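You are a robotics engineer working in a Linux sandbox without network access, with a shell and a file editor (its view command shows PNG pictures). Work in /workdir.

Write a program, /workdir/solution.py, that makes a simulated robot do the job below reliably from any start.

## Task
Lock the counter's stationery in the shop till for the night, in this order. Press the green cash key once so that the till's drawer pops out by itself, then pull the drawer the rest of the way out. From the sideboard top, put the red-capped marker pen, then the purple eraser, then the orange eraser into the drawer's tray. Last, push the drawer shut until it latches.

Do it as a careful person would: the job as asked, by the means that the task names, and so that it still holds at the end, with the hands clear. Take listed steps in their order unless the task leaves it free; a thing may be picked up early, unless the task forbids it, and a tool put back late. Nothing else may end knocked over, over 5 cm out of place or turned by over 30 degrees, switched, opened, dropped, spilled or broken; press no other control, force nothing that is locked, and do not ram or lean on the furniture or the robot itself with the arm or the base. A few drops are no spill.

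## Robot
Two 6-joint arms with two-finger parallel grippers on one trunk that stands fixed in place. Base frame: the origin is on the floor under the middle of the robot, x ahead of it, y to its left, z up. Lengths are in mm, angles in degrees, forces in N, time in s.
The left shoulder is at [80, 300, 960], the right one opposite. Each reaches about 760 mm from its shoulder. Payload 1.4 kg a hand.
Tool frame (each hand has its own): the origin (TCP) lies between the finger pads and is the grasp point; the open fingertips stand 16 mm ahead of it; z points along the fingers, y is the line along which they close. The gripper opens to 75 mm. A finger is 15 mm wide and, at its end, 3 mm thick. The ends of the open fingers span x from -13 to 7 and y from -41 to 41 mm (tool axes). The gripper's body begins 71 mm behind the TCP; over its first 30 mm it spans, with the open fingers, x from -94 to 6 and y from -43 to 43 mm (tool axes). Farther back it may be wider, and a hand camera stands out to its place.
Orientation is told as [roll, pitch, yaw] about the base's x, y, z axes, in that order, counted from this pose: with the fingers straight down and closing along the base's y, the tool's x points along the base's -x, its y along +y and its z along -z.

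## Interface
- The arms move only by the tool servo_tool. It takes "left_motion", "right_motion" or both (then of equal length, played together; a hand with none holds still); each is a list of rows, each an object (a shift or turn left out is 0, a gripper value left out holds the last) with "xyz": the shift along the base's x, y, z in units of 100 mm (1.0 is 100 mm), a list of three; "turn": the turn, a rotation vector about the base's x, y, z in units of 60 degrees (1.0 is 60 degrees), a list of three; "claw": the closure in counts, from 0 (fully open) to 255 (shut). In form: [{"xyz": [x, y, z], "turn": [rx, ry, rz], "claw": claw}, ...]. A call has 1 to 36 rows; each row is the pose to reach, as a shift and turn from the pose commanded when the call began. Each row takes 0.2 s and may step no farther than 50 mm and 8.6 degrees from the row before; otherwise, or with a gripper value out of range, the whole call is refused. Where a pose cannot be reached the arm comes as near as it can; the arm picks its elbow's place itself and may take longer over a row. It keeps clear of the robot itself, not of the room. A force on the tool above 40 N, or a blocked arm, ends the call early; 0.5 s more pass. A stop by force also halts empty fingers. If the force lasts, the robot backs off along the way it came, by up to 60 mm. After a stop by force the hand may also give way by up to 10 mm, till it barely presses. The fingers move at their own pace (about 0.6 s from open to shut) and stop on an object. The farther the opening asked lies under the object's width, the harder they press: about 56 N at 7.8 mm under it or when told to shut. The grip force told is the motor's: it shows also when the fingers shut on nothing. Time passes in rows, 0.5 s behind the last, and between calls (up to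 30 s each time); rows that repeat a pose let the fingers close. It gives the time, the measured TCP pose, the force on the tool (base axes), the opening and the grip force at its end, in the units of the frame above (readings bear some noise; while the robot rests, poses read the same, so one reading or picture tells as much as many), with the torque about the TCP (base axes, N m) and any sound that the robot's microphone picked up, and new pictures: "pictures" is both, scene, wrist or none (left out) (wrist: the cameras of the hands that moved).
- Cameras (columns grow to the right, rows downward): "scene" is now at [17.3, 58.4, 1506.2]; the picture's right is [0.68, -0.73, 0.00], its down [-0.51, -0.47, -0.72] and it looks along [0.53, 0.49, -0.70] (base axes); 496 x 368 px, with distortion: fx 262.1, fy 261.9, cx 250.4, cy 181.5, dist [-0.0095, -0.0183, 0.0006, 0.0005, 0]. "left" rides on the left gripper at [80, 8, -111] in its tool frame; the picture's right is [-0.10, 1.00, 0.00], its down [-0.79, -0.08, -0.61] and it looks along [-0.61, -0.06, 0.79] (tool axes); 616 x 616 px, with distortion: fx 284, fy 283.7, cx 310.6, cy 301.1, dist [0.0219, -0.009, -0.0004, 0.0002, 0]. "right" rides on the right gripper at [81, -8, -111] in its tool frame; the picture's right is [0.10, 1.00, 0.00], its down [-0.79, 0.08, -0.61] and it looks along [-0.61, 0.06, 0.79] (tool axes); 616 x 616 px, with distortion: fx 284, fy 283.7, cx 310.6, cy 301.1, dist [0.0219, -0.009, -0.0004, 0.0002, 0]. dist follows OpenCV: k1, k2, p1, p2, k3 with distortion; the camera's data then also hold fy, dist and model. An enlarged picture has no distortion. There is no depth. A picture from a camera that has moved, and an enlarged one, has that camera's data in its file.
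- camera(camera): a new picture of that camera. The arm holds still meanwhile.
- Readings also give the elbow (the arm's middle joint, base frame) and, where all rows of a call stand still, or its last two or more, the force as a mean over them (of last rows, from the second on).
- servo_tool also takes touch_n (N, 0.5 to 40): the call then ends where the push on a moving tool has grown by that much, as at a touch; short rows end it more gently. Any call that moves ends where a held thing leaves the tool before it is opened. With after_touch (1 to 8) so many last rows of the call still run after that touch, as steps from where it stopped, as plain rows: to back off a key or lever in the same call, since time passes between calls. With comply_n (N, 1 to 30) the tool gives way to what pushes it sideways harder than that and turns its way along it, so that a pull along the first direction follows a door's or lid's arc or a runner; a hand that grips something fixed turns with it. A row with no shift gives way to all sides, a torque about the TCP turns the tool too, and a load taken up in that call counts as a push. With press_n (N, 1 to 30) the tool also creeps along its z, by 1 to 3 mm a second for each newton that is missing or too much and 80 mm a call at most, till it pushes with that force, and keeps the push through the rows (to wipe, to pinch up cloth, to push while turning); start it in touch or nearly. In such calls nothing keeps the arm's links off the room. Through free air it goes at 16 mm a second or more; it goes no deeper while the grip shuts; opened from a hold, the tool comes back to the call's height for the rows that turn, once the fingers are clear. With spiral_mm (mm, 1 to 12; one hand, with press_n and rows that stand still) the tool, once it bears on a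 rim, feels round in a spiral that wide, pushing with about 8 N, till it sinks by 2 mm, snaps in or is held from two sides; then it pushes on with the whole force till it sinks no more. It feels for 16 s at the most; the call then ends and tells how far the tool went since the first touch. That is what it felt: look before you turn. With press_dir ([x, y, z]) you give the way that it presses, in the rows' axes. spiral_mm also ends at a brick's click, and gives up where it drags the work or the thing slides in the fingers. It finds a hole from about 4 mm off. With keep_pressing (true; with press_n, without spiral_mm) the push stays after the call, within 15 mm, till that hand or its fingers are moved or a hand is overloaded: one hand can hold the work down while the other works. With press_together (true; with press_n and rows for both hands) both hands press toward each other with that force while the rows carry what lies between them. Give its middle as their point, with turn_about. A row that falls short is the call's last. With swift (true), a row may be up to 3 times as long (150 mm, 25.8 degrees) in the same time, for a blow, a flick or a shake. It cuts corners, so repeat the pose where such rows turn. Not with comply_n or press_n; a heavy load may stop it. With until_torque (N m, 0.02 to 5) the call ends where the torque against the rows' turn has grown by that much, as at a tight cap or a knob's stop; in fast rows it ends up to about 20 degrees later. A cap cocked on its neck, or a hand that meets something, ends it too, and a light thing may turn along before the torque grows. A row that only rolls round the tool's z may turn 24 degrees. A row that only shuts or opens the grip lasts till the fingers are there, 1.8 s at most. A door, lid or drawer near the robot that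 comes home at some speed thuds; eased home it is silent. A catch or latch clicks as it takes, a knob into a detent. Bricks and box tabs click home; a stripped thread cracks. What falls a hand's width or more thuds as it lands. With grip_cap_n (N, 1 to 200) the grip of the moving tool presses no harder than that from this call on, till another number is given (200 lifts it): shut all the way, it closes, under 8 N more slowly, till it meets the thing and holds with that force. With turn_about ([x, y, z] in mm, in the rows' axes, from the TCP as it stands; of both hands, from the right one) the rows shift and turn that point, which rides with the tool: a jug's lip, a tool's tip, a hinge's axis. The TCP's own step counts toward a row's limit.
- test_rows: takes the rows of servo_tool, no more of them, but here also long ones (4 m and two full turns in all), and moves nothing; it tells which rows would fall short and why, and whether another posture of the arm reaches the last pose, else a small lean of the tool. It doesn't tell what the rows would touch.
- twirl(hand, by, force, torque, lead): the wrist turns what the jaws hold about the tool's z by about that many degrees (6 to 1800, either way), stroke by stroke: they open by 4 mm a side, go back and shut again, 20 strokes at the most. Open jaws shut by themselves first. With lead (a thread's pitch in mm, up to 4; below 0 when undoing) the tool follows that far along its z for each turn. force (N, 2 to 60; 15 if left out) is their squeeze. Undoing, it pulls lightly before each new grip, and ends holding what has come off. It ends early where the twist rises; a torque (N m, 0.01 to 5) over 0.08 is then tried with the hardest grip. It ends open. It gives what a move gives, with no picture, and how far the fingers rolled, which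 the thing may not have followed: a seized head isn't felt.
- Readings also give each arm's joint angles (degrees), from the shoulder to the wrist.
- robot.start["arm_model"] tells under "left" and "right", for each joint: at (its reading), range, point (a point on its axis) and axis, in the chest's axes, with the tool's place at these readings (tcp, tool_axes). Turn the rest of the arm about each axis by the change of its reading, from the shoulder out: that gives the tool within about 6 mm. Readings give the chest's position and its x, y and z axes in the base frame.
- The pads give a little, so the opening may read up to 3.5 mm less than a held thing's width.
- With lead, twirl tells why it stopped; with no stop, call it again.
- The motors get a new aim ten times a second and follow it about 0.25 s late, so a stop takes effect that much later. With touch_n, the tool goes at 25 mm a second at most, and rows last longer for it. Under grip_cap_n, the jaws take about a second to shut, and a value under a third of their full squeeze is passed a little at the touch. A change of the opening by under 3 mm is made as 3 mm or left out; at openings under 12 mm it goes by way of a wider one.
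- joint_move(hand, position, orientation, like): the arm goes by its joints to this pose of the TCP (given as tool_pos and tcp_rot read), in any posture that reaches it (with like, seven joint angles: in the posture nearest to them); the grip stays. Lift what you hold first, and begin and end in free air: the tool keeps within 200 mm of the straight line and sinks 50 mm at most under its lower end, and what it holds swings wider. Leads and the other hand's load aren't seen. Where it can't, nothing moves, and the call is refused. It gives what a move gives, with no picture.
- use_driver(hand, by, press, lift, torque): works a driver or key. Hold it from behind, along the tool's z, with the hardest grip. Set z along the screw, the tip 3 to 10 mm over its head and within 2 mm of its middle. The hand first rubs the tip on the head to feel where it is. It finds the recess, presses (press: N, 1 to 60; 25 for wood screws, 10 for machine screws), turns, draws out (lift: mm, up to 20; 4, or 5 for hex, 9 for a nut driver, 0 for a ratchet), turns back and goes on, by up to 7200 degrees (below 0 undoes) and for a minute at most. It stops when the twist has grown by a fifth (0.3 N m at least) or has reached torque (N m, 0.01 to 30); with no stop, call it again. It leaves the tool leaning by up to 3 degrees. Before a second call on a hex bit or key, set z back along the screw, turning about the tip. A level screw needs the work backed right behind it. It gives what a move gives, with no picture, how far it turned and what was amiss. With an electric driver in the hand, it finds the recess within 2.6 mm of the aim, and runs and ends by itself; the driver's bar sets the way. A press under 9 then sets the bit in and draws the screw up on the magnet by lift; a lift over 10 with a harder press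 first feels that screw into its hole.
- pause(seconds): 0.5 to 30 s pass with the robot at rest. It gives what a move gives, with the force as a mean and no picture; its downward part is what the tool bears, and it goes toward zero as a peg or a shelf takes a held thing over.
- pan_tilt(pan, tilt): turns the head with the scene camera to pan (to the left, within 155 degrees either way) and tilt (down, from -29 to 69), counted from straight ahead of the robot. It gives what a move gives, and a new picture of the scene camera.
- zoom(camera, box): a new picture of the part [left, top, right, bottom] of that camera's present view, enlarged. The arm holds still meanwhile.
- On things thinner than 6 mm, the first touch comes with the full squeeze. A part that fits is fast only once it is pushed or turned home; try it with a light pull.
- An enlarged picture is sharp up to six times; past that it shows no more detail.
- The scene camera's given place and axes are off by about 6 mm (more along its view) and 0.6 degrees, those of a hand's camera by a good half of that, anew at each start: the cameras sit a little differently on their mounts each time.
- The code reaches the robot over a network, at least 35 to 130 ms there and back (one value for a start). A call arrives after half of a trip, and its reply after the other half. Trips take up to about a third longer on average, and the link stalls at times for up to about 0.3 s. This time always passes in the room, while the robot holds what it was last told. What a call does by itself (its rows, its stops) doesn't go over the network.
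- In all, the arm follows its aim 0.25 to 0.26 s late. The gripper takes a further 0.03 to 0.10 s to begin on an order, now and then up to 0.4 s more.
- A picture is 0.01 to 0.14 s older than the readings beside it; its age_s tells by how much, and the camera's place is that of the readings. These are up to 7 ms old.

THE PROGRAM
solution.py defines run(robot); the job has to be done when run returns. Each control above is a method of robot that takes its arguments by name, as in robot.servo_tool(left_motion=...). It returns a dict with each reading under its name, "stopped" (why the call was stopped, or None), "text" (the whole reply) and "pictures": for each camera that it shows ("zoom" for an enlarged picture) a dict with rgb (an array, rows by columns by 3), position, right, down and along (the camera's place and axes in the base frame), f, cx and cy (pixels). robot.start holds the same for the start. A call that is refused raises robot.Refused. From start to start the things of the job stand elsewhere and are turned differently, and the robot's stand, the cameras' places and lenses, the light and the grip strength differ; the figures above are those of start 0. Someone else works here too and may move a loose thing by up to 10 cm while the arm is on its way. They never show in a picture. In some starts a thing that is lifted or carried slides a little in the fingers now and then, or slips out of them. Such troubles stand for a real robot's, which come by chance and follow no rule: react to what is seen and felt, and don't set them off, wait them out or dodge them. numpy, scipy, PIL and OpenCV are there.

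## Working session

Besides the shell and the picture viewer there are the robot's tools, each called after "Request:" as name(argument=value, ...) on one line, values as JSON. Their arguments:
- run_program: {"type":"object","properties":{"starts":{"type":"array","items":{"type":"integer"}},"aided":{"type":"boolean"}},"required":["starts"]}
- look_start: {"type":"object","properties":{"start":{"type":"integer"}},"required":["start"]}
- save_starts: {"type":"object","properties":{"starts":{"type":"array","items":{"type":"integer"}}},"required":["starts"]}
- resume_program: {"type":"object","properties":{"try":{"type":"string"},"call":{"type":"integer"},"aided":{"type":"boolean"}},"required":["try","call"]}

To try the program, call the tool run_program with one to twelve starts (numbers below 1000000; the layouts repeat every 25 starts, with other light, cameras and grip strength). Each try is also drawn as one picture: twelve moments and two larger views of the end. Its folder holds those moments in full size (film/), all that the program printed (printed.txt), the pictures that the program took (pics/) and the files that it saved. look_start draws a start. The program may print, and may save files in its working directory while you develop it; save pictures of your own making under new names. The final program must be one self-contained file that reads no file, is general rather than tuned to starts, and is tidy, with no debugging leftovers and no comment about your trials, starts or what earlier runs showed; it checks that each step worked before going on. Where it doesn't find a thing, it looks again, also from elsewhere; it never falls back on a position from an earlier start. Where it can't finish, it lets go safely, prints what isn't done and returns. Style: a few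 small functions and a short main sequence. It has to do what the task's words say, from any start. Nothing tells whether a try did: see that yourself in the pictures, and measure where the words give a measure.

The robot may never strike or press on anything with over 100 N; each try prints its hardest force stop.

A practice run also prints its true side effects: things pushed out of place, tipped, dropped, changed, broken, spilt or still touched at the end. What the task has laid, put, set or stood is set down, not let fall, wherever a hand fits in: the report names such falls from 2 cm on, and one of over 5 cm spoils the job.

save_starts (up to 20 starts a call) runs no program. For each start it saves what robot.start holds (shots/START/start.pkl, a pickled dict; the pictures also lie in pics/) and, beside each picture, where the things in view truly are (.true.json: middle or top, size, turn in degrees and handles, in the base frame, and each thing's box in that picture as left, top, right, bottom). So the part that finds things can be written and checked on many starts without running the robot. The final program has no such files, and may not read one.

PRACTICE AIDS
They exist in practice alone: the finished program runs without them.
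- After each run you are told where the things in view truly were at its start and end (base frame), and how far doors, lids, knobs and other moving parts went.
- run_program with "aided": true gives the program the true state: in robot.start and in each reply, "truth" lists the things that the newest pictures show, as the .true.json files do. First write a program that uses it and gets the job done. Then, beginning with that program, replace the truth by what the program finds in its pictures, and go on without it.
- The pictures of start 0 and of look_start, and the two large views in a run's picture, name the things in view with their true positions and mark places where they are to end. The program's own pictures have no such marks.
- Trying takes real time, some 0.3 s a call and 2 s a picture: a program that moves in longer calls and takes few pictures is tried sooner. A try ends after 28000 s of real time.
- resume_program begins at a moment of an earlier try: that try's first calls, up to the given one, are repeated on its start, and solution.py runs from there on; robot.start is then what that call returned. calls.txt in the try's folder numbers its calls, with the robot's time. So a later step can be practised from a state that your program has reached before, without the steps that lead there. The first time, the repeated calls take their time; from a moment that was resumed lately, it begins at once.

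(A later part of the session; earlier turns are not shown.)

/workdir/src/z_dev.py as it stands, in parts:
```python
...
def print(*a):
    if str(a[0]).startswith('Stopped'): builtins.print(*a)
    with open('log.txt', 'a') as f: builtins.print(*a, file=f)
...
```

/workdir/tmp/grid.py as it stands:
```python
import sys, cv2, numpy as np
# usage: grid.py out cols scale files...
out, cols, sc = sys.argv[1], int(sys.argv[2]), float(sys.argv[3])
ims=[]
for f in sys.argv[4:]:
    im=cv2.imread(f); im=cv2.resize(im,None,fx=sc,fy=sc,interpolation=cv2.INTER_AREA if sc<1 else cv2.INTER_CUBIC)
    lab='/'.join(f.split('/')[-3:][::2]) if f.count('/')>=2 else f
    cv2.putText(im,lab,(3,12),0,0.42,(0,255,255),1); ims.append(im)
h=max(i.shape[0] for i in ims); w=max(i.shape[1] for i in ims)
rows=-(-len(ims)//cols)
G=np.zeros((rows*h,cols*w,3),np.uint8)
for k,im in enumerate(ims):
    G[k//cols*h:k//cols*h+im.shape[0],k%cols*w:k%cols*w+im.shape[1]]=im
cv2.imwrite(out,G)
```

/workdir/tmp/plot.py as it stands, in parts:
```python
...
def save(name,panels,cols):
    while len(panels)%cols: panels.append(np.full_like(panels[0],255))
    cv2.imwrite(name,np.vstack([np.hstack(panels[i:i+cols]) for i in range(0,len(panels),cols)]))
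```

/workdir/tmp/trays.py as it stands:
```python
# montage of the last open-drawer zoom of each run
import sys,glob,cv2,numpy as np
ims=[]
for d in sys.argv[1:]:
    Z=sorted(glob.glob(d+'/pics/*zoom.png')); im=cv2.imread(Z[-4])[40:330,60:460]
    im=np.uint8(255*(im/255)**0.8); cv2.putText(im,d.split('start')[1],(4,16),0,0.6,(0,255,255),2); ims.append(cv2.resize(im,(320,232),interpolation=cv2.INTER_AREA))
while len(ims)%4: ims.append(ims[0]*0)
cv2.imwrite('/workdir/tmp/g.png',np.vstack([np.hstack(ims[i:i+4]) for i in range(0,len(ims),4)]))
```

View /workdir/tmp/g.png

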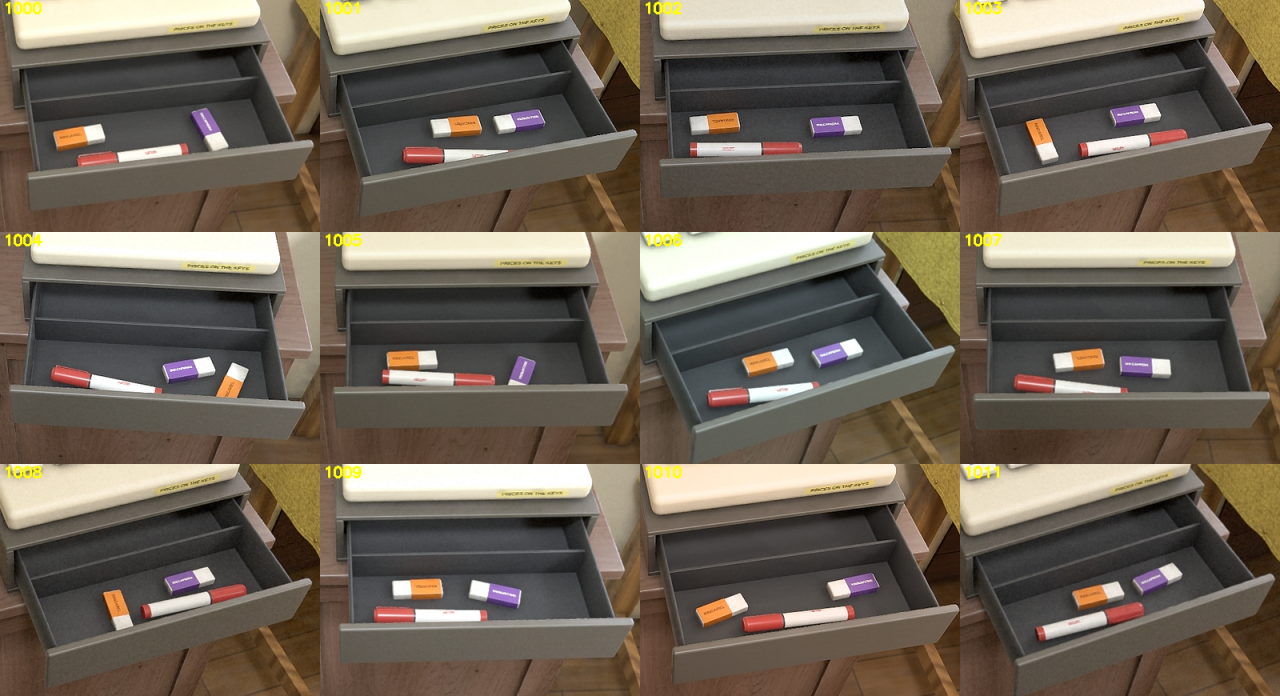

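View /workdir/runs/026_start1003/film.png

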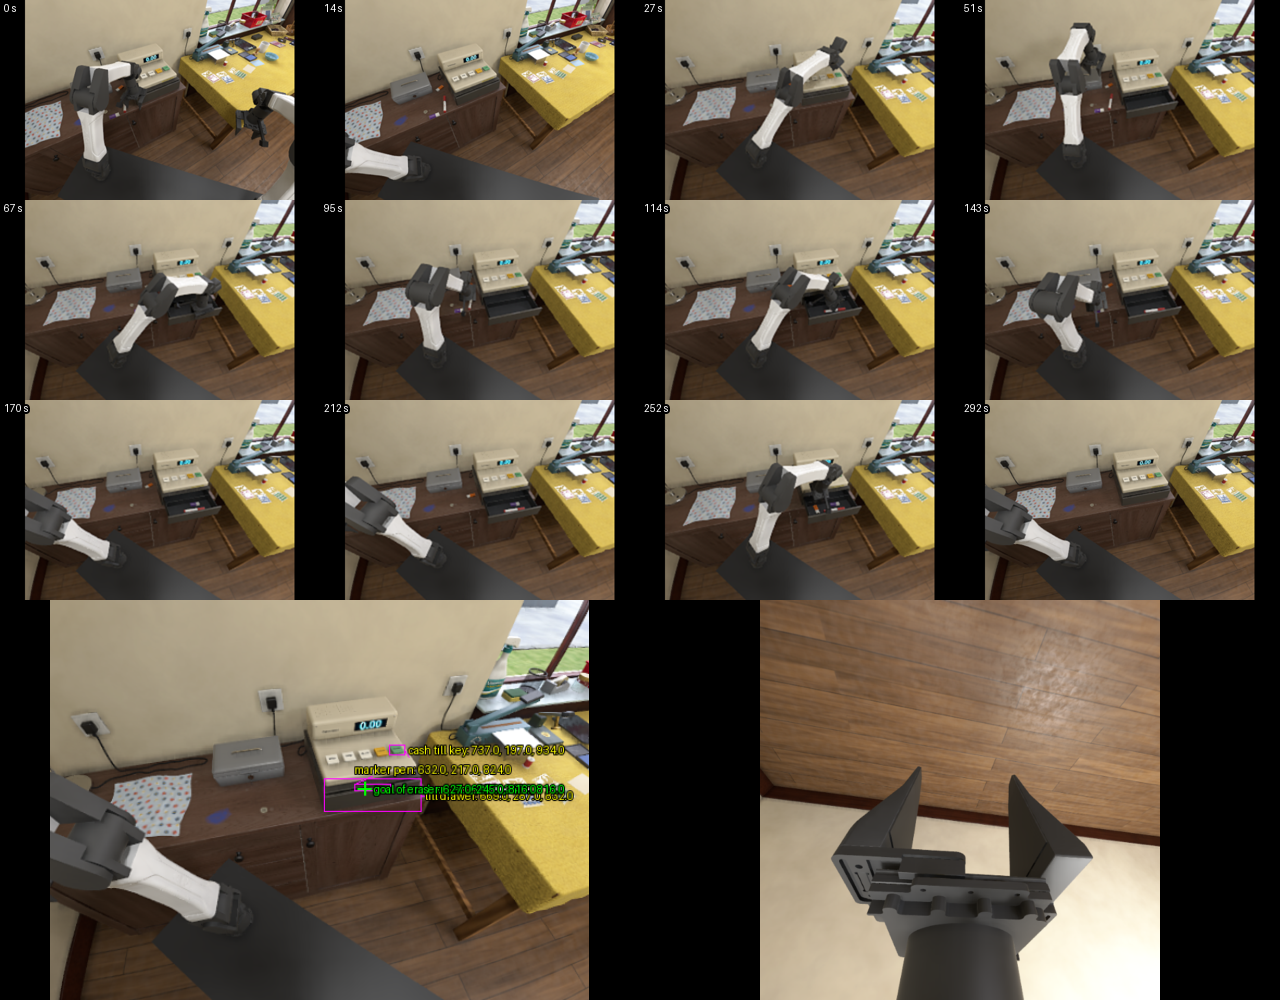

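Request:
run_program(starts=[1012,1013,1014,1015,1016,1017,1018])

```text
start 1012: the program ran to its end; ended at 303 s after 183 calls; force stops 0; side effects: none; picture: runs/027_start1012/film.png
truly, at the start (base frame, mm): cash till key middle [710.0, -232.0, 934.0], slid to -0.0 (shut 0.0, open 4.0); till drawer middle [726.0, -120.0, 832.0], slid to 0.0 (shut 0.0, open 150.0); marker pen middle [640.0, 254.0, 809.0], turned -121.0 degrees; eraser middle [631.0, 130.0, 806.0], turned -165.0 degrees; eraser middle [716.0, 150.0, 806.0], turned 88.0 degrees; coin middle [660.0, 240.0, 801.0], turned -90.0 degrees; clear till key middle [710.0, -176.0, 934.0], slid to -0.0 (shut 0.0, open 4.0); one pound fifty till key middle [710.0, -120.0, 934.0], slid to -0.0 (shut 0.0, open 4.0); fifty pence till key middle [710.0, -64.0, 934.0], slid to -0.0 (shut 0.0, open 4.0); bag of carded red buttons middle [620.0, -625.0, 765.0], turned -86.0 degrees; top sideboard drawer middle [732.0, 360.0, 630.0], slid to 0.0 (shut 0.0, open 308.0); twenty pence till key middle [710.0, -8.0, 934.0], slid to -0.0 (shut 0.0, open 4.0)
truly, at the end (base frame, mm): cash till key middle [710.0, -232.0, 934.0], slid to -0.0 (shut 0.0, open 4.0); till drawer middle [726.0, -120.0, 832.0], slid to -0.0 (shut 0.0, open 150.0); marker pen middle [669.0, -59.0, 825.0], turned 89.0 degrees; eraser middle [642.0, -61.0, 822.0], turned 81.0 degrees
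truly, parts that move: cash till key slides from 0 (shut) to 4 (open) mm: -0 at the start, -0 to 3.8 on the way, -0 at the end; till drawer slides from 0 (shut) to 150 (open) mm: 0 at the start, 0 to 150 on the way, -0 at the end; clear till key slides from 0 (shut) to 4 (open) mm: -0 at the start, -0 to -0 on the way, -0 at the end; one pound fifty till key slides from 0 (shut) to 4 (open) mm: -0 at the start, -0 to -0 on the way, -0 at the end; fifty pence till key slides from 0 (shut) to 4 (open) mm: -0 at the start, -0 to -0 on the way, -0 at the end; top sideboard drawer slides from 0 (shut) to 308 (open) mm: 0 at the start, 0 to 0 on the way, 0 at the end; twenty pence till key slides from 0 (shut) to 4 (open) mm: -0 at the start, -0 to -0 on the way, -0 at the end; cash box key turns from 0 (shut) to 90 (open) degrees: 0 at the start, 0 to 0 on the way, 0 at the end

start 1013: the program ran to its end; ended at 298 s after 186 calls; force stops 0; side effects: none; picture: runs/027_start1013/film.png
truly, at the start (base frame, mm): cash till key middle [610.0, -332.0, 934.0], slid to -0.0 (shut 0.0, open 4.0); till drawer middle [626.0, -220.0, 832.0], slid to 0.0 (shut 0.0, open 150.0); marker pen middle [538.0, 153.0, 809.0], turned -109.0 degrees; till coin tray top [567.0, -220.0, 816.0], turned -90.0 degrees; eraser middle [530.0, 32.0, 806.0], turned 62.0 degrees; eraser middle [587.0, -1.0, 806.0], turned -108.0 degrees; coin middle [560.0, 140.0, 801.0], turned -90.0 degrees; bag of carded red buttons middle [520.0, -725.0, 765.0], turned -86.0 degrees; bag of carded blue buttons middle [455.0, -825.0, 765.0], turned -95.0 degrees; top sideboard drawer middle [632.0, 260.0, 630.0], slid to 0.0 (shut 0.0, open 308.0); floral cotton square middle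 [672.0, 537.0, 801.0], its own corners [[522.0, 692.0, 801.0], [518.0, 410.0, 803.0], [804.0, 394.0, 801.0], [810.0, 677.0, 803.0]], 100% lying open; cash box lid middle [778.0, 170.0, 876.0], turned to -0.0 degrees (shut 0.0, open 105.0); cash box middle [780.0, 170.0, 826.0], turned -90.0 degrees; bag of carded green buttons middle [442.0, -965.0, 765.0], turned -76.0 degrees
truly, at the end (base frame, mm): cash till key middle [610.0, -332.0, 934.0], slid to -0.0 (shut 0.0, open 4.0); till drawer middle [626.0, -220.0, 832.0], slid to -0.0 (shut 0.0, open 150.0); eraser middle [580.0, -149.0, 822.0], turned -90.0 degrees
truly, parts that move: cash till key slides from 0 (shut) to 4 (open) mm: -0 at the start, -0 to 4 on the way, -0 at the end; till drawer slides from 0 (shut) to 150 (open) mm: 0 at the start, 0 to 150 on the way, -0 at the end; top sideboard drawer slides from 0 (shut) to 308 (open) mm: 0 at the start, 0 to 0 on the way, 0 at the end; cash box lid turns from 0 (shut) to 105 (open) degrees: -0 at the start, -0 to -0 on the way, -0 at the end; clear till key slides from 0 (shut) to 4 (open) mm: -0 at the start, -0 to -0 on the way, -0 at the end; one pound fifty till key slides from 0 (shut) to 4 (open) mm: -0 at the start, -0 to -0 on the way, -0 at the end; sealer timer dial turns from 0 (shut) to 150 (open) degrees: 0 at the start, 0 to 0 on the way, 0 at the end; fifty pence till key slides from 0 (shut) to 4 (open) mm: -0 at the start, -0 to -0 on the way, -0 at the end

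start 1014: the program ran to its end; ended at 377 s after 226 calls; force stops 0; side effects: none; picture: runs/027_start1014/film.png
truly, at the start (base frame, mm): cash till key middle [710.0, -232.0, 934.0], slid to -0.0 (shut 0.0, open 4.0); till drawer middle [726.0, -120.0, 832.0], slid to 0.0 (shut 0.0, open 150.0); marker pen middle [647.0, 307.0, 809.0], turned 45.0 degrees; eraser middle [607.0, 189.0, 806.0], turned 111.0 degrees; eraser middle [751.0, 163.0, 806.0], turned -60.0 degrees; coin middle [660.0, 240.0, 801.0], turned -90.0 degrees; clear till key middle [710.0, -176.0, 934.0], slid to -0.0 (shut 0.0, open 4.0); one pound fifty till key middle [710.0, -120.0, 934.0], slid to -0.0 (shut 0.0, open 4.0); fifty pence till key middle [710.0, -64.0, 934.0], slid to -0.0 (shut 0.0, open 4.0); bag of carded red buttons middle [620.0, -625.0, 765.0], turned -86.0 degrees; top sideboard drawer middle [732.0, 360.0, 630.0], slid to 0.0 (shut 0.0, open 308.0); twenty pence till key middle [710.0, -8.0, 934.0], slid to -0.0 (shut 0.0, open 4.0)
truly, at the end (base frame, mm): cash till key middle [710.0, -232.0, 934.0], slid to -0.0 (shut 0.0, open 4.0); till drawer middle [726.0, -120.0, 832.0], slid to -0.0 (shut 0.0, open 150.0); marker pen middle [656.0, -71.0, 824.0], turned -89.0 degrees; eraser middle [698.0, -14.0, 822.0], turned -85.0 degrees
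truly, parts that move: cash till key slides from 0 (shut) to 4 (open) mm: -0 at the start, -0 to 4 on the way, -0 at the end; till drawer slides from 0 (shut) to 150 (open) mm: 0 at the start, 0 to 150 on the way, -0 at the end; clear till key slides from 0 (shut) to 4 (open) mm: -0 at the start, -0 to -0 on the way, -0 at the end; one pound fifty till key slides from 0 (shut) to 4 (open) mm: -0 at the start, -0 to -0 on the way, -0 at the end; fifty pence till key slides from 0 (shut) to 4 (open) mm: -0 at the start, -0 to -0 on the way, -0 at the end; top sideboard drawer slides from 0 (shut) to 308 (open) mm: 0 at the start, 0 to 0 on the way, 0 at the end; twenty pence till key slides from 0 (shut) to 4 (open) mm: -0 at the start, -0 to -0 on the way, -0 at the end; cash box key turns from 0 (shut) to 90 (open) degrees: 0 at the start, 0 to 0 on the way, 0 at the end

start 1015: the program ran to its end; ended at 325 s after 208 calls; force stops 0; side effects: none; picture: runs/027_start1015/film.png
truly, at the start (base frame, mm): cash till key middle [737.0, 197.0, 934.0], slid to -0.0 (shut 0.0, open 4.0); till drawer middle [669.0, 287.0, 832.0], slid to 0.0 (shut 0.0, open 150.0); marker pen middle [397.0, 466.0, 809.0], turned -112.0 degrees; till coin tray top [627.0, 245.0, 816.0], turned -45.0 degrees; eraser middle [479.0, 400.0, 806.0], turned -137.0 degrees; eraser middle [558.0, 482.0, 806.0], turned 117.0 degrees; twenty pence till key middle [578.0, 355.0, 934.0], slid to -0.0 (shut 0.0, open 4.0); coin middle [368.0, 495.0, 801.0], turned -45.0 degrees; fifty pence till key middle [618.0, 315.0, 934.0], slid to -0.0 (shut 0.0, open 4.0); one pound fifty till key middle [658.0, 276.0, 934.0], slid to -0.0 (shut 0.0, open 4.0); clear till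 key middle [697.0, 236.0, 934.0], slid to -0.0 (shut 0.0, open 4.0); shop till middle [707.0, 325.0, 902.0], turned -45.0 degrees; cash box lid middle [500.0, 670.0, 876.0], turned to -0.0 degrees (shut 0.0, open 105.0); cash box middle [502.0, 672.0, 826.0], turned -45.0 degrees; top sideboard drawer middle [334.0, 631.0, 630.0], slid to 0.0 (shut 0.0, open 308.0)
truly, at the end (base frame, mm): cash till key middle [737.0, 197.0, 934.0], slid to -0.0 (shut 0.0, open 4.0); till drawer middle [669.0, 287.0, 832.0], slid to 0.0 (shut 0.0, open 150.0); marker pen middle [649.0, 214.0, 824.0], turned 129.0 degrees; till coin tray top [627.0, 245.0, 816.0], turned -45.0 degrees; eraser middle [640.0, 262.0, 822.0], turned 132.0 degrees
truly, parts that move: cash till key slides from 0 (shut) to 4 (open) mm: -0 at the start, -0 to 4 on the way, -0 at the end; till drawer slides from 0 (shut) to 150 (open) mm: 0 at the start, 0 to 150 on the way, 0 at the end; twenty pence till key slides from 0 (shut) to 4 (open) mm: -0 at the start, -0 to -0 on the way, -0 at the end; fifty pence till key slides from 0 (shut) to 4 (open) mm: -0 at the start, -0 to -0 on the way, -0 at the end; one pound fifty till key slides from 0 (shut) to 4 (open) mm: -0 at the start, -0 to -0 on the way, -0 at the end; clear till key slides from 0 (shut) to 4 (open) mm: -0 at the start, -0 to -0 on the way, -0 at the end; cash box lid turns from 0 (shut) to 105 (open) degrees: -0 at the start, -0 to -0 on the way, -0 at the end; top sideboard drawer slides from 0 (shut) to 308 (open) mm: 0 at the start, 0 to 0 on the way, 0 at the end

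start 1016: the program ran to its end; ended at 307 s after 192 calls; force stops 0; side effects: none; picture: runs/027_start1016/film.png
truly, at the start (base frame, mm): cash till key middle [610.0, -232.0, 934.0], slid to -0.0 (shut 0.0, open 4.0); till drawer middle [626.0, -120.0, 832.0], slid to 0.0 (shut 0.0, open 150.0); marker pen middle [538.0, 206.0, 809.0], turned -15.0 degrees; eraser middle [533.0, 136.0, 806.0], turned -155.0 degrees; eraser middle [610.0, 99.0, 806.0], turned 104.0 degrees; coin middle [560.0, 240.0, 801.0], turned -90.0 degrees; clear till key middle [610.0, -176.0, 934.0], slid to -0.0 (shut 0.0, open 4.0); one pound fifty till key middle [610.0, -120.0, 934.0], slid to -0.0 (shut 0.0, open 4.0); fifty pence till key middle [610.0, -64.0, 934.0], slid to -0.0 (shut 0.0, open 4.0); top sideboard drawer middle [632.0, 360.0, 630.0], slid to 0.0 (shut 0.0, open 308.0); bag of carded red buttons middle [520.0, -625.0, 765.0], turned -86.0 degrees; twenty pence till key middle [610.0, -8.0, 934.0], slid to -0.0 (shut 0.0, open 4.0); shop till middle [680.0, -120.0, 902.0], turned -90.0 degrees; cash box lid middle [778.0, 270.0, 876.0], turned to -0.0 degrees (shut 0.0, open 105.0); cash box middle [780.0, 270.0, 826.0], turned -90.0 degrees; floral cotton square middle [672.0, 637.0, 801.0], its own corners [[522.0, 792.0, 801.0], [518.0, 510.0, 803.0], [804.0, 494.0, 801.0], [810.0, 777.0, 803.0]], 100% lying open
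truly, at the end (base frame, mm): cash till key middle [610.0, -232.0, 934.0], slid to -0.0 (shut 0.0, open 4.0); till drawer middle [626.0, -120.0, 832.0], slid to -0.0 (shut 0.0, open 150.0); marker pen middle [554.0, -56.0, 825.0], turned -97.0 degrees; eraser middle [567.0, -212.0, 822.0], turned 156.0 degrees
truly, parts that move: cash till key slides from 0 (shut) to 4 (open) mm: -0 at the start, -0 to 4 on the way, -0 at the end; till drawer slides from 0 (shut) to 150 (open) mm: 0 at the start, 0 to 150 on the way, -0 at the end; clear till key slides from 0 (shut) to 4 (open) mm: -0 at the start, -0 to -0 on the way, -0 at the end; one pound fifty till key slides from 0 (shut) to 4 (open) mm: -0 at the start, -0 to -0 on the way, -0 at the end; fifty pence till key slides from 0 (shut) to 4 (open) mm: -0 at the start, -0 to -0 on the way, -0 at the end; top sideboard drawer slides from 0 (shut) to 308 (open) mm: 0 at the start, 0 to 0 on the way, 0 at the end; twenty pence till key slides from 0 (shut) to 4 (open) mm: -0 at the start, -0 to -0 on the way, -0 at the end; cash box lid turns from 0 (shut) to 105 (open) degrees: -0 at the start, -0 to -0 on the way, -0 at the end

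start 1017: the program ran to its end; ended at 320 s after 187 calls; force stops 0; side effects: none; picture: runs/027_start1017/film.png
truly, at the start (base frame, mm): cash till key middle [660.0, -282.0, 934.0], slid to -0.0 (shut 0.0, open 4.0); till drawer middle [676.0, -170.0, 832.0], slid to 0.0 (shut 0.0, open 150.0); marker pen middle [629.0, 213.0, 809.0], turned -13.0 degrees; eraser middle [571.0, 110.0, 806.0], turned -79.0 degrees; eraser middle [656.0, 127.0, 806.0], turned 160.0 degrees; coin middle [610.0, 190.0, 801.0], turned -90.0 degrees; clear till key middle [660.0, -226.0, 934.0], slid to -0.0 (shut 0.0, open 4.0); one pound fifty till key middle [660.0, -170.0, 934.0], slid to -0.0 (shut 0.0, open 4.0); fifty pence till key middle [660.0, -114.0, 934.0], slid to -0.0 (shut 0.0, open 4.0); twenty pence till key middle [660.0, -58.0, 934.0], slid to -0.0 (shut 0.0, open 4.0); top sideboard drawer middle [682.0, 310.0, 630.0], slid to 0.0 (shut 0.0, open 308.0); shop till middle [730.0, -170.0, 902.0], turned -90.0 degrees; bag of carded red buttons middle [570.0, -675.0, 765.0], turned -86.0 degrees; cash box lid middle [828.0, 220.0, 876.0], turned to -0.0 degrees (shut 0.0, open 105.0); floral cotton square middle [722.0, 587.0, 801.0], its own corners [[572.0, 742.0, 801.0], [568.0, 460.0, 803.0], [854.0, 444.0, 801.0], [860.0, 727.0, 803.0]], 100% lying open; cash box middle [830.0, 220.0, 826.0], turned -90.0 degrees
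truly, at the end (base frame, mm): cash till key middle [660.0, -282.0, 934.0], slid to -0.0 (shut 0.0, open 4.0); till drawer middle [676.0, -170.0, 832.0], slid to 0.0 (shut 0.0, open 150.0); marker pen middle [607.0, -119.0, 825.0], turned -93.0 degrees; till coin tray top [617.0, -170.0, 816.0], turned -90.0 degrees; eraser middle [649.0, -70.0, 822.0], turned 95.0 degrees
truly, parts that move: cash till key slides from 0 (shut) to 4 (open) mm: -0 at the start, -0 to 3.9 on the way, -0 at the end; till drawer slides from 0 (shut) to 150 (open) mm: 0 at the start, 0 to 150 on the way, 0 at the end; clear till key slides from 0 (shut) to 4 (open) mm: -0 at the start, -0 to -0 on the way, -0 at the end; one pound fifty till key slides from 0 (shut) to 4 (open) mm: -0 at the start, -0 to -0 on the way, -0 at the end; fifty pence till key slides from 0 (shut) to 4 (open) mm: -0 at the start, -0 to -0 on the way, -0 at the end; twenty pence till key slides from 0 (shut) to 4 (open) mm: -0 at the start, -0 to -0 on the way, -0 at the end; top sideboard drawer slides from 0 (shut) to 308 (open) mm: 0 at the start, 0 to 0 on the way, 0 at the end; cash box lid turns from 0 (shut) to 105 (open) degrees: -0 at the start, -0 to -0 on the way, -0 at the end

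start 1018: the program ran to its end; ended at 277 s after 193 calls; force stops 0; side effects: none; picture: runs/027_start1018/film.png
truly, at the start (base frame, mm): cash till key middle [660.0, -82.0, 934.0], slid to -0.0 (shut 0.0, open 4.0); till drawer middle [676.0, 30.0, 832.0], slid to 0.0 (shut 0.0, open 150.0); marker pen middle [569.0, 351.0, 809.0], turned -94.0 degrees; till coin tray top [617.0, 30.0, 816.0], turned -90.0 degrees; eraser middle [672.0, 368.0, 806.0], turned -95.0 degrees; eraser middle [669.0, 290.0, 806.0], turned -81.0 degrees; coin middle [610.0, 390.0, 801.0], turned -90.0 degrees; bag of carded red buttons middle [570.0, -475.0, 765.0], turned -86.0 degrees; twenty pence till key middle [660.0, 142.0, 934.0], slid to -0.0 (shut 0.0, open 4.0); bag of carded blue buttons middle [505.0, -575.0, 765.0], turned -95.0 degrees; fifty pence till key middle [660.0, 86.0, 934.0], slid to -0.0 (shut 0.0, open 4.0); one pound fifty till key middle [660.0, 30.0, 934.0], slid to -0.0 (shut 0.0, open 4.0); clear till key middle [660.0, -26.0, 934.0], slid to -0.0 (shut 0.0, open 4.0); top sideboard drawer middle [682.0, 510.0, 630.0], slid to 0.0 (shut 0.0, open 308.0); cash box lid middle [828.0, 420.0, 876.0], turned to -0.0 degrees (shut 0.0, open 105.0)
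truly, at the end (base frame, mm): cash till key middle [660.0, -82.0, 934.0], slid to -0.0 (shut 0.0, open 4.0); till drawer middle [676.0, 30.0, 832.0], slid to 0.0 (shut 0.0, open 150.0); marker pen middle [607.0, 67.0, 825.0], turned 81.0 degrees; till coin tray top [617.0, 30.0, 816.0], turned -90.0 degrees; eraser middle [632.0, 41.0, 822.0], turned -97.0 degrees
truly, parts that move: cash till key slides from 0 (shut) to 4 (open) mm: -0 at the start, -0 to 3.7 on the way, -0 at the end; till drawer slides from 0 (shut) to 150 (open) mm: 0 at the start, 0 to 150 on the way, 0 at the end; twenty pence till key slides from 0 (shut) to 4 (open) mm: -0 at the start, -0 to -0 on the way, -0 at the end; fifty pence till key slides from 0 (shut) to 4 (open) mm: -0 at the start, -0 to -0 on the way, -0 at the end; one pound fifty till key slides from 0 (shut) to 4 (open) mm: -0 at the start, -0 to -0 on the way, -0 at the end; clear till key slides from 0 (shut) to 4 (open) mm: -0 at the start, -0 to -0 on the way, -0 at the end; top sideboard drawer slides from 0 (shut) to 308 (open) mm: 0 at the start, 0 to 0 on the way, 0 at the end; cash box lid turns from 0 (shut) to 105 (open) degrees: -0 at the start, -0 to -0 on the way, -0 at the end
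```

Request:
run_program(starts=[1019,1020,1021,1022,1023,1024])

```text
start 1019: the program ran to its end; ended at 269 s after 190 calls; force stops 0; side effects: none; picture: runs/028_start1019/film.png
truly, at the start (base frame, mm): cash till key middle [666.0, 267.0, 934.0], slid to -0.0 (shut 0.0, open 4.0); till drawer middle [598.0, 357.0, 832.0], slid to 0.0 (shut 0.0, open 150.0); marker pen middle [366.0, 476.0, 809.0], turned 7.0 degrees; till coin tray top [556.0, 316.0, 816.0], turned -45.0 degrees; eraser middle [465.0, 540.0, 806.0], turned -121.0 degrees; twenty pence till key middle [508.0, 426.0, 934.0], slid to -0.0 (shut 0.0, open 4.0); fifty pence till key middle [547.0, 386.0, 934.0], slid to -0.0 (shut 0.0, open 4.0); one pound fifty till key middle [587.0, 346.0, 934.0], slid to -0.0 (shut 0.0, open 4.0); clear till key middle [626.0, 307.0, 934.0], slid to -0.0 (shut 0.0, open 4.0); shop till middle [636.0, 396.0, 902.0], turned -45.0 degrees
truly, at the end (base frame, mm): cash till key middle [666.0, 267.0, 934.0], slid to -0.0 (shut 0.0, open 4.0); till drawer middle [598.0, 358.0, 832.0], slid to -0.0 (shut 0.0, open 150.0); till coin tray top [557.0, 316.0, 816.0], turned -45.0 degrees; eraser middle [481.0, 386.0, 822.0], turned -139.0 degrees
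truly, parts that move: cash till key slides from 0 (shut) to 4 (open) mm: -0 at the start, -0 to 4 on the way, -0 at the end; till drawer slides from 0 (shut) to 150 (open) mm: 0 at the start, 0 to 150 on the way, -0 at the end; twenty pence till key slides from 0 (shut) to 4 (open) mm: -0 at the start, -0 to -0 on the way, -0 at the end; fifty pence till key slides from 0 (shut) to 4 (open) mm: -0 at the start, -0 to -0 on the way, -0 at the end; one pound fifty till key slides from 0 (shut) to 4 (open) mm: -0 at the start, -0 to -0 on the way, -0 at the end; clear till key slides from 0 (shut) to 4 (open) mm: -0 at the start, -0 to -0 on the way, -0 at the end; cash box lid turns from 0 (shut) to 105 (open) degrees: -0 at the start, -0 to -0 on the way, -0 at the end; cash box key turns from 0 (shut) to 90 (open) degrees: 0 at the start, 0 to 0 on the way, 0 at the end

start 1020: the program ran to its end; ended at 266 s after 184 calls; force stops 0; side effects: none; picture: runs/028_start1020/film.png
truly, at the start (base frame, mm): cash till key middle [666.0, 267.0, 934.0], slid to -0.0 (shut 0.0, open 4.0); till drawer middle [598.0, 357.0, 832.0], slid to 0.0 (shut 0.0, open 150.0); till coin tray top [556.0, 316.0, 816.0], turned -45.0 degrees; eraser middle [380.0, 525.0, 806.0], turned -160.0 degrees; eraser middle [527.0, 595.0, 806.0], turned 21.0 degrees; twenty pence till key middle [508.0, 426.0, 934.0], slid to -0.0 (shut 0.0, open 4.0); fifty pence till key middle [547.0, 386.0, 934.0], slid to -0.0 (shut 0.0, open 4.0); one pound fifty till key middle [587.0, 346.0, 934.0], slid to -0.0 (shut 0.0, open 4.0); clear till key middle [626.0, 307.0, 934.0], slid to -0.0 (shut 0.0, open 4.0); shop till middle [636.0, 396.0, 902.0], turned -45.0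 degrees
truly, at the end (base frame, mm): cash till key middle [666.0, 267.0, 934.0], slid to -0.0 (shut 0.0, open 4.0); till drawer middle [598.0, 358.0, 832.0], slid to -0.0 (shut 0.0, open 150.0); marker pen middle [543.0, 310.0, 824.0], turned 133.0 degrees; till coin tray top [557.0, 316.0, 816.0], turned -45.0 degrees; eraser middle [475.0, 380.0, 822.0], turned 48.0 degrees
truly, parts that move: cash till key slides from 0 (shut) to 4 (open) mm: -0 at the start, -0 to 4 on the way, -0 at the end; till drawer slides from 0 (shut) to 150 (open) mm: 0 at the start, 0 to 150 on the way, -0 at the end; twenty pence till key slides from 0 (shut) to 4 (open) mm: -0 at the start, -0 to -0 on the way, -0 at the end; fifty pence till key slides from 0 (shut) to 4 (open) mm: -0 at the start, -0 to -0 on the way, -0 at the end; one pound fifty till key slides from 0 (shut) to 4 (open) mm: -0 at the start, -0 to -0 on the way, -0 at the end; clear till key slides from 0 (shut) to 4 (open) mm: -0 at the start, -0 to -0 on the way, -0 at the end; cash box lid turns from 0 (shut) to 105 (open) degrees: -0 at the start, -0 to -0 on the way, -0 at the end; cash box key turns from 0 (shut) to 90 (open) degrees: 0 at the start, 0 to 0 on the way, 0 at the end

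start 1021: the program ran to its end; ended at 332 s after 201 calls; force stops 0; side effects: none; picture: runs/028_start1021/film.png
truly, at the start (base frame, mm): cash till key middle [660.0, -182.0, 934.0], slid to -0.0 (shut 0.0, open 4.0); till drawer middle [676.0, -70.0, 832.0], slid to 0.0 (shut 0.0, open 150.0); marker pen middle [668.0, 301.0, 809.0], turned 59.0 degrees; till coin tray top [617.0, -70.0, 816.0], turned -90.0 degrees; eraser middle [573.0, 193.0, 806.0], turned 146.0 degrees; eraser middle [696.0, 182.0, 806.0], turned -137.0 degrees; coin middle [610.0, 290.0, 801.0], turned -90.0 degrees; clear till key middle [660.0, -126.0, 934.0], slid to -0.0 (shut 0.0, open 4.0); bag of carded red buttons middle [570.0, -575.0, 765.0], turned -86.0 degrees; one pound fifty till key middle [660.0, -70.0, 934.0], slid to -0.0 (shut 0.0, open 4.0); twenty pence till key middle [660.0, 42.0, 934.0], slid to -0.0 (shut 0.0, open 4.0); fifty pence till key middle [660.0, -14.0, 934.0], slid to -0.0 (shut 0.0, open 4.0); top sideboard drawer middle [682.0, 410.0, 630.0], slid to 0.0 (shut 0.0, open 308.0); bag of carded blue buttons middle [505.0, -675.0, 765.0], turned -95.0 degrees; cash box lid middle [828.0, 320.0, 876.0], turned to -0.0 degrees (shut 0.0, open 105.0); cash box middle [830.0, 320.0, 826.0], turned -90.0 degrees
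truly, at the end (base frame, mm): cash till key middle [660.0, -182.0, 934.0], slid to -0.0 (shut 0.0, open 4.0); till drawer middle [676.0, -70.0, 832.0], slid to -0.0 (shut 0.0, open 150.0); marker pen middle [594.0, -24.0, 824.0], turned -97.0 degrees; till coin tray top [617.0, -70.0, 816.0], turned -90.0 degrees; eraser middle [642.0, -23.0, 822.0], turned 92.0 degrees
truly, parts that move: cash till key slides from 0 (shut) to 4 (open) mm: -0 at the start, -0 to 3.5 on the way, -0 at the end; till drawer slides from 0 (shut) to 150 (open) mm: 0 at the start, 0 to 150 on the way, -0 at the end; clear till key slides from 0 (shut) to 4 (open) mm: -0 at the start, -0 to -0 on the way, -0 at the end; one pound fifty till key slides from 0 (shut) to 4 (open) mm: -0 at the start, -0 to -0 on the way, -0 at the end; twenty pence till key slides from 0 (shut) to 4 (open) mm: -0 at the start, -0 to -0 on the way, -0 at the end; fifty pence till key slides from 0 (shut) to 4 (open) mm: -0 at the start, -0 to -0 on the way, -0 at the end; top sideboard drawer slides from 0 (shut) to 308 (open) mm: 0 at the start, 0 to 0 on the way, 0 at the end; cash box lid turns from 0 (shut) to 105 (open) degrees: -0 at the start, -0 to -0 on the way, -0 at the end

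start 1022: the program ran to its end; ended at 301 s after 199 calls; force stops 0; side effects: none; picture: runs/028_start1022/film.png
truly, at the start (base frame, mm): cash till key middle [808.0, 126.0, 934.0], slid to -0.0 (shut 0.0, open 4.0); till drawer middle [739.0, 216.0, 832.0], slid to 0.0 (shut 0.0, open 150.0); marker pen middle [457.0, 459.0, 809.0], turned -81.0 degrees; till coin tray top [698.0, 175.0, 816.0], turned -45.0 degrees; eraser middle [450.0, 337.0, 806.0], turned 116.0 degrees; eraser middle [533.0, 293.0, 806.0], turned 40.0 degrees; coin middle [438.0, 424.0, 801.0], turned -45.0 degrees; twenty pence till key middle [649.0, 284.0, 934.0], slid to -0.0 (shut 0.0, open 4.0); cash box key middle [509.0, 536.0, 836.0], turned to 0.0 degrees (shut 0.0, open 90.0); fifty pence till key middle [689.0, 245.0, 934.0], slid to -0.0 (shut 0.0, open 4.0); cash box lid middle [571.0, 599.0, 876.0], turned to -0.0 degrees (shut 0.0, open 105.0); one pound fifty till key middle [728.0, 205.0, 934.0], slid to -0.0 (shut 0.0, open 4.0); cash box middle [573.0, 601.0, 826.0], turned -45.0 degrees; top sideboard drawer middle [404.0, 560.0, 630.0], slid to 0.0 (shut 0.0, open 308.0); clear till key middle [768.0, 165.0, 934.0], slid to -0.0 (shut 0.0, open 4.0); shop till middle [778.0, 255.0, 902.0], turned -45.0 degrees
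truly, at the end (base frame, mm): cash till key middle [808.0, 126.0, 934.0], slid to -0.0 (shut 0.0, open 4.0); till drawer middle [739.0, 216.0, 832.0], slid to 0.0 (shut 0.0, open 150.0); marker pen middle [650.0, 204.0, 825.0], turned 130.0 degrees; eraser middle [682.0, 220.0, 822.0], turned 132.0 degrees
truly, parts that move: cash till key slides from 0 (shut) to 4 (open) mm: -0 at the start, -0 to 3.5 on the way, -0 at the end; till drawer slides from 0 (shut) to 150 (open) mm: 0 at the start, 0 to 150 on the way, 0 at the end; twenty pence till key slides from 0 (shut) to 4 (open) mm: -0 at the start, -0 to -0 on the way, -0 at the end; cash box key turns from 0 (shut) to 90 (open) degrees: 0 at the start, 0 to 0 on the way, 0 at the end; fifty pence till key slides from 0 (shut) to 4 (open) mm: -0 at the start, -0 to -0 on the way, -0 at the end; cash box lid turns from 0 (shut) to 105 (open) degrees: -0 at the start, -0 to -0 on the way, -0 at the end; one pound fifty till key slides from 0 (shut) to 4 (open) mm: -0 at the start, -0 to -0 on the way, -0 at the end; top sideboard drawer slides from 0 (shut) to 308 (open) mm: 0 at the start, 0 to 0 on the way, 0 at the end

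start 1023: the program ran to its end; ended at 314 s after 186 calls; force stops 0; side effects: none; picture: runs/028_start1023/film.png
truly, at the start (base frame, mm): cash till key middle [610.0, -332.0, 934.0], slid to -0.0 (shut 0.0, open 4.0); till drawer middle [626.0, -220.0, 832.0], slid to 0.0 (shut 0.0, open 150.0); marker pen middle [547.0, 190.0, 809.0], turned -176.0 degrees; eraser middle [508.0, 111.0, 806.0], turned -131.0 degrees; eraser middle [654.0, 61.0, 806.0], turned -122.0 degrees; coin middle [560.0, 140.0, 801.0], turned -90.0 degrees; bag of carded red buttons middle [520.0, -725.0, 765.0], turned -86.0 degrees; bag of carded blue buttons middle [455.0, -825.0, 765.0], turned -95.0 degrees; top sideboard drawer middle [632.0, 260.0, 630.0], slid to 0.0 (shut 0.0, open 308.0); floral cotton square middle [672.0, 537.0, 801.0], its own corners [[522.0, 692.0, 801.0], [518.0, 410.0, 803.0], [804.0, 394.0, 801.0], [810.0, 677.0, 803.0]], 100% lying open; cash box lid middle [778.0, 170.0, 876.0], turned to -0.0 degrees (shut 0.0, open 105.0); cash box middle [780.0, 170.0, 826.0], turned -90.0 degrees; bag of carded green buttons middle [442.0, -965.0, 765.0], turned -76.0 degrees
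truly, at the end (base frame, mm): cash till key middle [610.0, -332.0, 934.0], slid to -0.0 (shut 0.0, open 4.0); till drawer middle [626.0, -220.0, 832.0], slid to 0.0 (shut 0.0, open 150.0); marker pen middle [562.0, -166.0, 825.0], turned 89.0 degrees; eraser middle [591.0, -169.0, 822.0], turned -97.0 degrees
truly, parts that move: cash till key slides from 0 (shut) to 4 (open) mm: -0 at the start, -0 to 4 on the way, -0 at the end; till drawer slides from 0 (shut) to 150 (open) mm: 0 at the start, 0 to 150 on the way, 0 at the end; top sideboard drawer slides from 0 (shut) to 308 (open) mm: 0 at the start, 0 to 0 on the way, 0 at the end; cash box lid turns from 0 (shut) to 105 (open) degrees: -0 at the start, -0 to -0 on the way, -0 at the end; clear till key slides from 0 (shut) to 4 (open) mm: -0 at the start, -0 to -0 on the way, -0 at the end; one pound fifty till key slides from 0 (shut) to 4 (open) mm: -0 at the start, -0 to -0 on the way, -0 at the end; sealer timer dial turns from 0 (shut) to 150 (open) degrees: 0 at the start, 0 to 0 on the way, 0 at the end; fifty pence till key slides from 0 (shut) to 4 (open) mm: -0 at the start, -0 to -0 on the way, -0 at the end

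start 1024: the program ran to its end; ended at 290 s after 198 calls; force stops 0; side effects: none; picture: runs/028_start1024/film.png
truly, at the start (base frame, mm): cash till key middle [666.0, 267.0, 934.0], slid to -0.0 (shut 0.0, open 4.0); till drawer middle [598.0, 357.0, 832.0], slid to 0.0 (shut 0.0, open 150.0); eraser middle [379.0, 564.0, 806.0], turned -148.0 degrees; eraser middle [532.0, 610.0, 806.0], turned -164.0 degrees; twenty pence till key middle [508.0, 426.0, 934.0], slid to -0.0 (shut 0.0, open 4.0); fifty pence till key middle [547.0, 386.0, 934.0], slid to -0.0 (shut 0.0, open 4.0); one pound fifty till key middle [587.0, 346.0, 934.0], slid to -0.0 (shut 0.0, open 4.0); clear till key middle [626.0, 307.0, 934.0], slid to -0.0 (shut 0.0, open 4.0); shop till middle [636.0, 396.0, 902.0], turned -45.0 degrees
truly, at the end (base frame, mm): cash till key middle [666.0, 267.0, 934.0], slid to -0.0 (shut 0.0, open 4.0); till drawer middle [598.0, 358.0, 832.0], slid to 0.0 (shut 0.0, open 150.0); marker pen middle [514.0, 347.0, 824.0], turned 135.0 degrees; till coin tray top [557.0, 316.0, 816.0], turned -45.0 degrees; eraser middle [598.0, 282.0, 822.0], turned -140.0 degrees; eraser middle [621.0, 253.0, 822.0], turned -139.0 degrees
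truly, parts that move: cash till key slides from 0 (shut) to 4 (open) mm: -0 at the start, -0 to 4 on the way, -0 at the end; till drawer slides from 0 (shut) to 150 (open) mm: 0 at the start, 0 to 150 on the way, 0 at the end; twenty pence till key slides from 0 (shut) to 4 (open) mm: -0 at the start, -0 to -0 on the way, -0 at the end; fifty pence till key slides from 0 (shut) to 4 (open) mm: -0 at the start, -0 to -0 on the way, -0 at the end; one pound fifty till key slides from 0 (shut) to 4 (open) mm: -0 at the start, -0 to -0 on the way, -0 at the end; clear till key slides from 0 (shut) to 4 (open) mm: -0 at the start, -0 to -0 on the way, -0 at the end; cash box lid turns from 0 (shut) to 105 (open) degrees: -0 at the start, -0 to -0 on the way, -0 at the end; cash box key turns from 0 (shut) to 90 (open) degrees: 0 at the start, 0 to 0 on the way, 0 at the end
```

```bash
cd /workdir; cat runs/02[678]_*/printed.txt | wc -c; md5sum solution.py; for d in runs/02[678]_*; do z=$(ls $d/pics | grep -c zoom.png); echo -n "${d##*start}:$(( (z-1)/2 )) "; done; echo; python3 tmp/trays.py runs/027_* runs/028_*; python3 -c "
from PIL import Image
i=Image.open('/workdir/tmp/g.png'); i.resize((i.width*3//4,i.height*3//4)).save('/workdir/tmp/g.png')"
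```

```text
0
496754282d76485be2aaedd73196412d  solution.py
1000:8 1001:9 1002:7 1003:8 1004:7 1005:8 1006:7 1007:7 1008:7 1009:7 1010:7 1011:8 1012:7 1013:7 1014:8 1015:8 1016:7 1017:7 1018:7 1019:8 1020:7 1021:8 1022:7 1023:7 1024:8 
```

View /workdir/tmp/g.png

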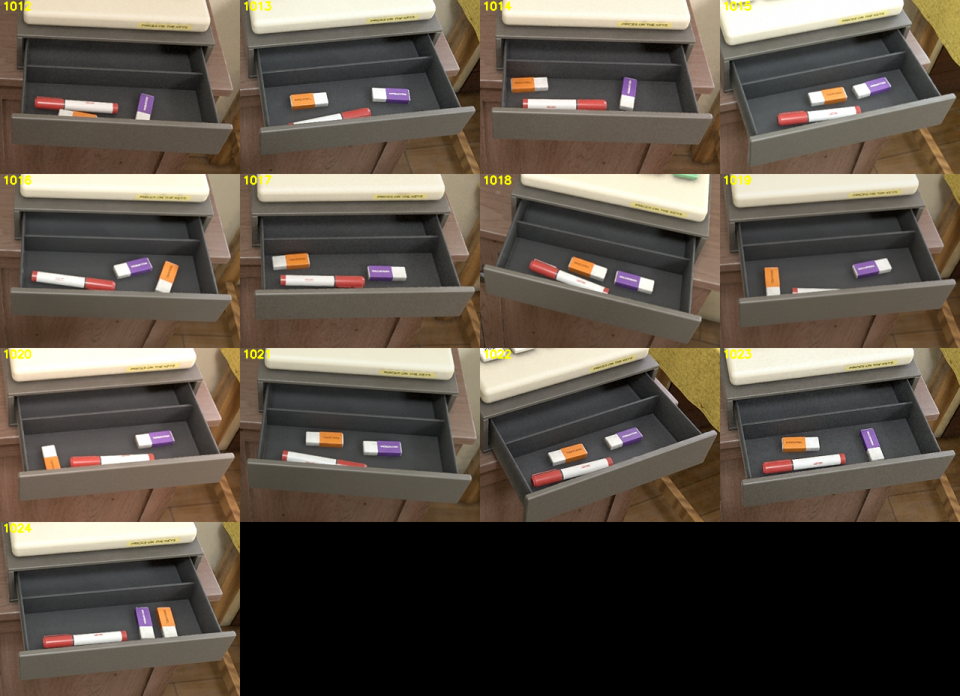

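```bash
cd /workdir && cat > tmp/rounds.py <<'E'
import sys,glob,os,json,re
import numpy as np
from PIL import Image, ImageDraw
tiles=[]
for d in sys.argv[1:]:
    calls=[l.split() for l in open(d+'/calls.txt')]
    seq=''.join({'servo_tool':'s','camera':'c','zoom':'z','pan_tilt':'p'}[c[3]] for c in calls)
    segs=re.split('z+',seq)[3:-1]
    print(d[-4:], [re.sub('s+',lambda m:str(len(m.group())),s) for s in segs])
E
python3 tmp/rounds.py runs/026_start10{00,01,03,05,11,02} runs/027_start101{4,5} runs/028_start10{19,21,24}; echo dev-reference; python3 tmp/rounds.py runs/025_start801 runs/025_start809 runs/024_start703 runs/023_start718
```

```text
1000 ['2c1c26', '3c1c25', '2c1c25', '2c1c26', '22']
1001 ['3c1c29', '2c1c14', '3c1c27', '3c1c25', '2c1c29', '23']
1003 ['3c1c26', '2c1c24', '3c1c14', '3c1c23', '20']
1005 ['3c1c31', '3c1c3', '3c1c27', '3c1c25', '22']
1011 ['2c1c2', '2c1c27', '3c1c25', '3c1c27', '24']
1002 ['3c1c28', '4c1c31', '4c1c29', '24']
1014 ['3c1c28', '3c1c28', '3c1c28', '3c1c28', '22']
1015 ['2c1c27', '3c1c26', '3c1c14', '3c1c26', '20']
1019 ['2c1c2', '2c1c25', '1c2c1c26', '3c1c24', '22']
1021 ['3c1c28', '3c1c3', '3c1c27', '3c1c28', '20']
1024 ['3c1c24', '2c1c26', '3c1c14', '2c1c25', '21']
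dev-reference
t801 ['3c1c28', '2c1c15', '3c1c26', '3c1c27', '2c1c29', '22']
t809 ['3c1c27', '3c1c27', '3c1c3', '3c1c26', '20']
t703 ['3c1c29', '3c1c24', '3c1c14', '3c1c25', '22']
t718 ['3c1c25', '3c1c15', '3c1c16', '3c1c28', '3c1c28', '21']
```

```bash
cd /workdir && f(){ ls runs/$1/pics/*zoom.png | awk -v a=$2 -v b=$3 'NR>=2 && NR%2==1 {n++; if(n==a||n==b) print}'; }; python3 tmp/grid.py tmp/g.png 3 0.5 $(f 026_start1001 4 5) $(f 026_start1000 5 6 | tail -1) $(f 026_start1000 4 5) $(f 027_start1014 6 6); sed -n '/camera/,$p' runs/026_start1001/calls.txt | awk '$1>=108 && $1<=135' | awk '{printf "%s:%s:%s ", $1,$2,substr($4,1,1)}'; echo; grep -A8 "width 21" runs/025_start801/log.txt | head -9 | cut -c1-110
```

```text
108:156.1:s 109:156.9:s 110:158.1:s 111:159.3:s 112:160.9:s 113:161.9:s 114:166.8:s 115:166.9:z 116:167.1:z 117:179.0:s 118:180.0:s 119:180.8:s 120:180.9:c 121:182.1:s 122:182.1:c 123:183.1:s 124:184.1:s 125:184.9:s 126:185.7:s 127:186.5:s 128:187.3:s 129:188.1:s 130:188.9:s 131:189.7:s 132:190.7:s 133:191.7:s 134:192.8:s 135:196.8:s 
   touched 1.3797379764329207 [-1.7 -2.1 -0.7] width 21.2
      .196s l at [482.2 406.7 828.3] err [-1.6 -1.8 -2.5] 0.9 F [-3.5, -2.7, -0.9] w 21.2   left joints allow 
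      .197s l at [478.2 415.5 858.2] err [-1.5 -3.5 -9.3] 1.5 F [0.0, -1.3, -2.3] w 20.9   left joints allow a
   travel (22, 10) 0.1
      .202s l at [576.5 104.5 941. ] err [-4.  -0.   1.5] 0.2 F [-2.4, 1.5, -1.0] w 20.9   left joints allow a
      .203s l at [580.3 103.8 865.8] err [-0.2 -0.7  6.3] 0.3 F [3.1, -0.7, 0.6] w 20.9   left joints allow a 
      .204s l at [580.7 103.7 862.6] err [ 0.  -1.3  7.1] 0.4 F [0.1, 0.1, 1.6] w 20.9   left joints allow a t
      .205s l at [580.4 104.3 857.7] err [-0.2 -1.2  6.2] 0.3 F [4.2, -2.2, 1.5] w 20.9   left joints allow a 
      .206s l at [580.9 103.9 854.8] err [ 0.3 -1.7  7.3] 0.4 F [0.3, -0.6, 1.7] w 20.9   left joints allow a 
```

View /workdir/tmp/g.png

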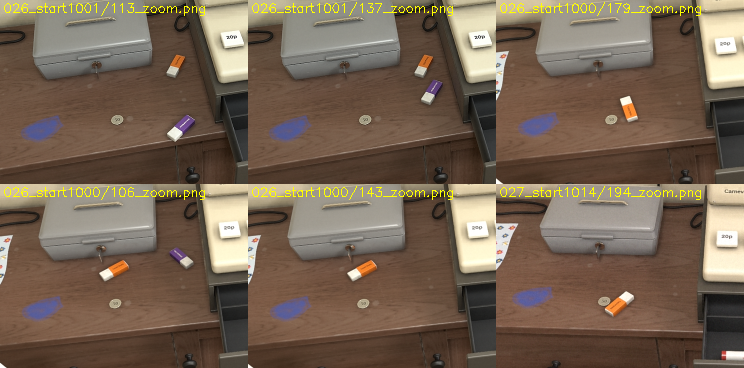

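```bash
cd /workdir && cp solution.py tmp/final_solution.py && printf 'def run(robot):\n    print(robot.start["stopped"], robot.start["left_tool_pos"], robot.start["left_gripper_width"], robot.start.get("heard"))\n' > solution.py
```

```text
(no output)
```

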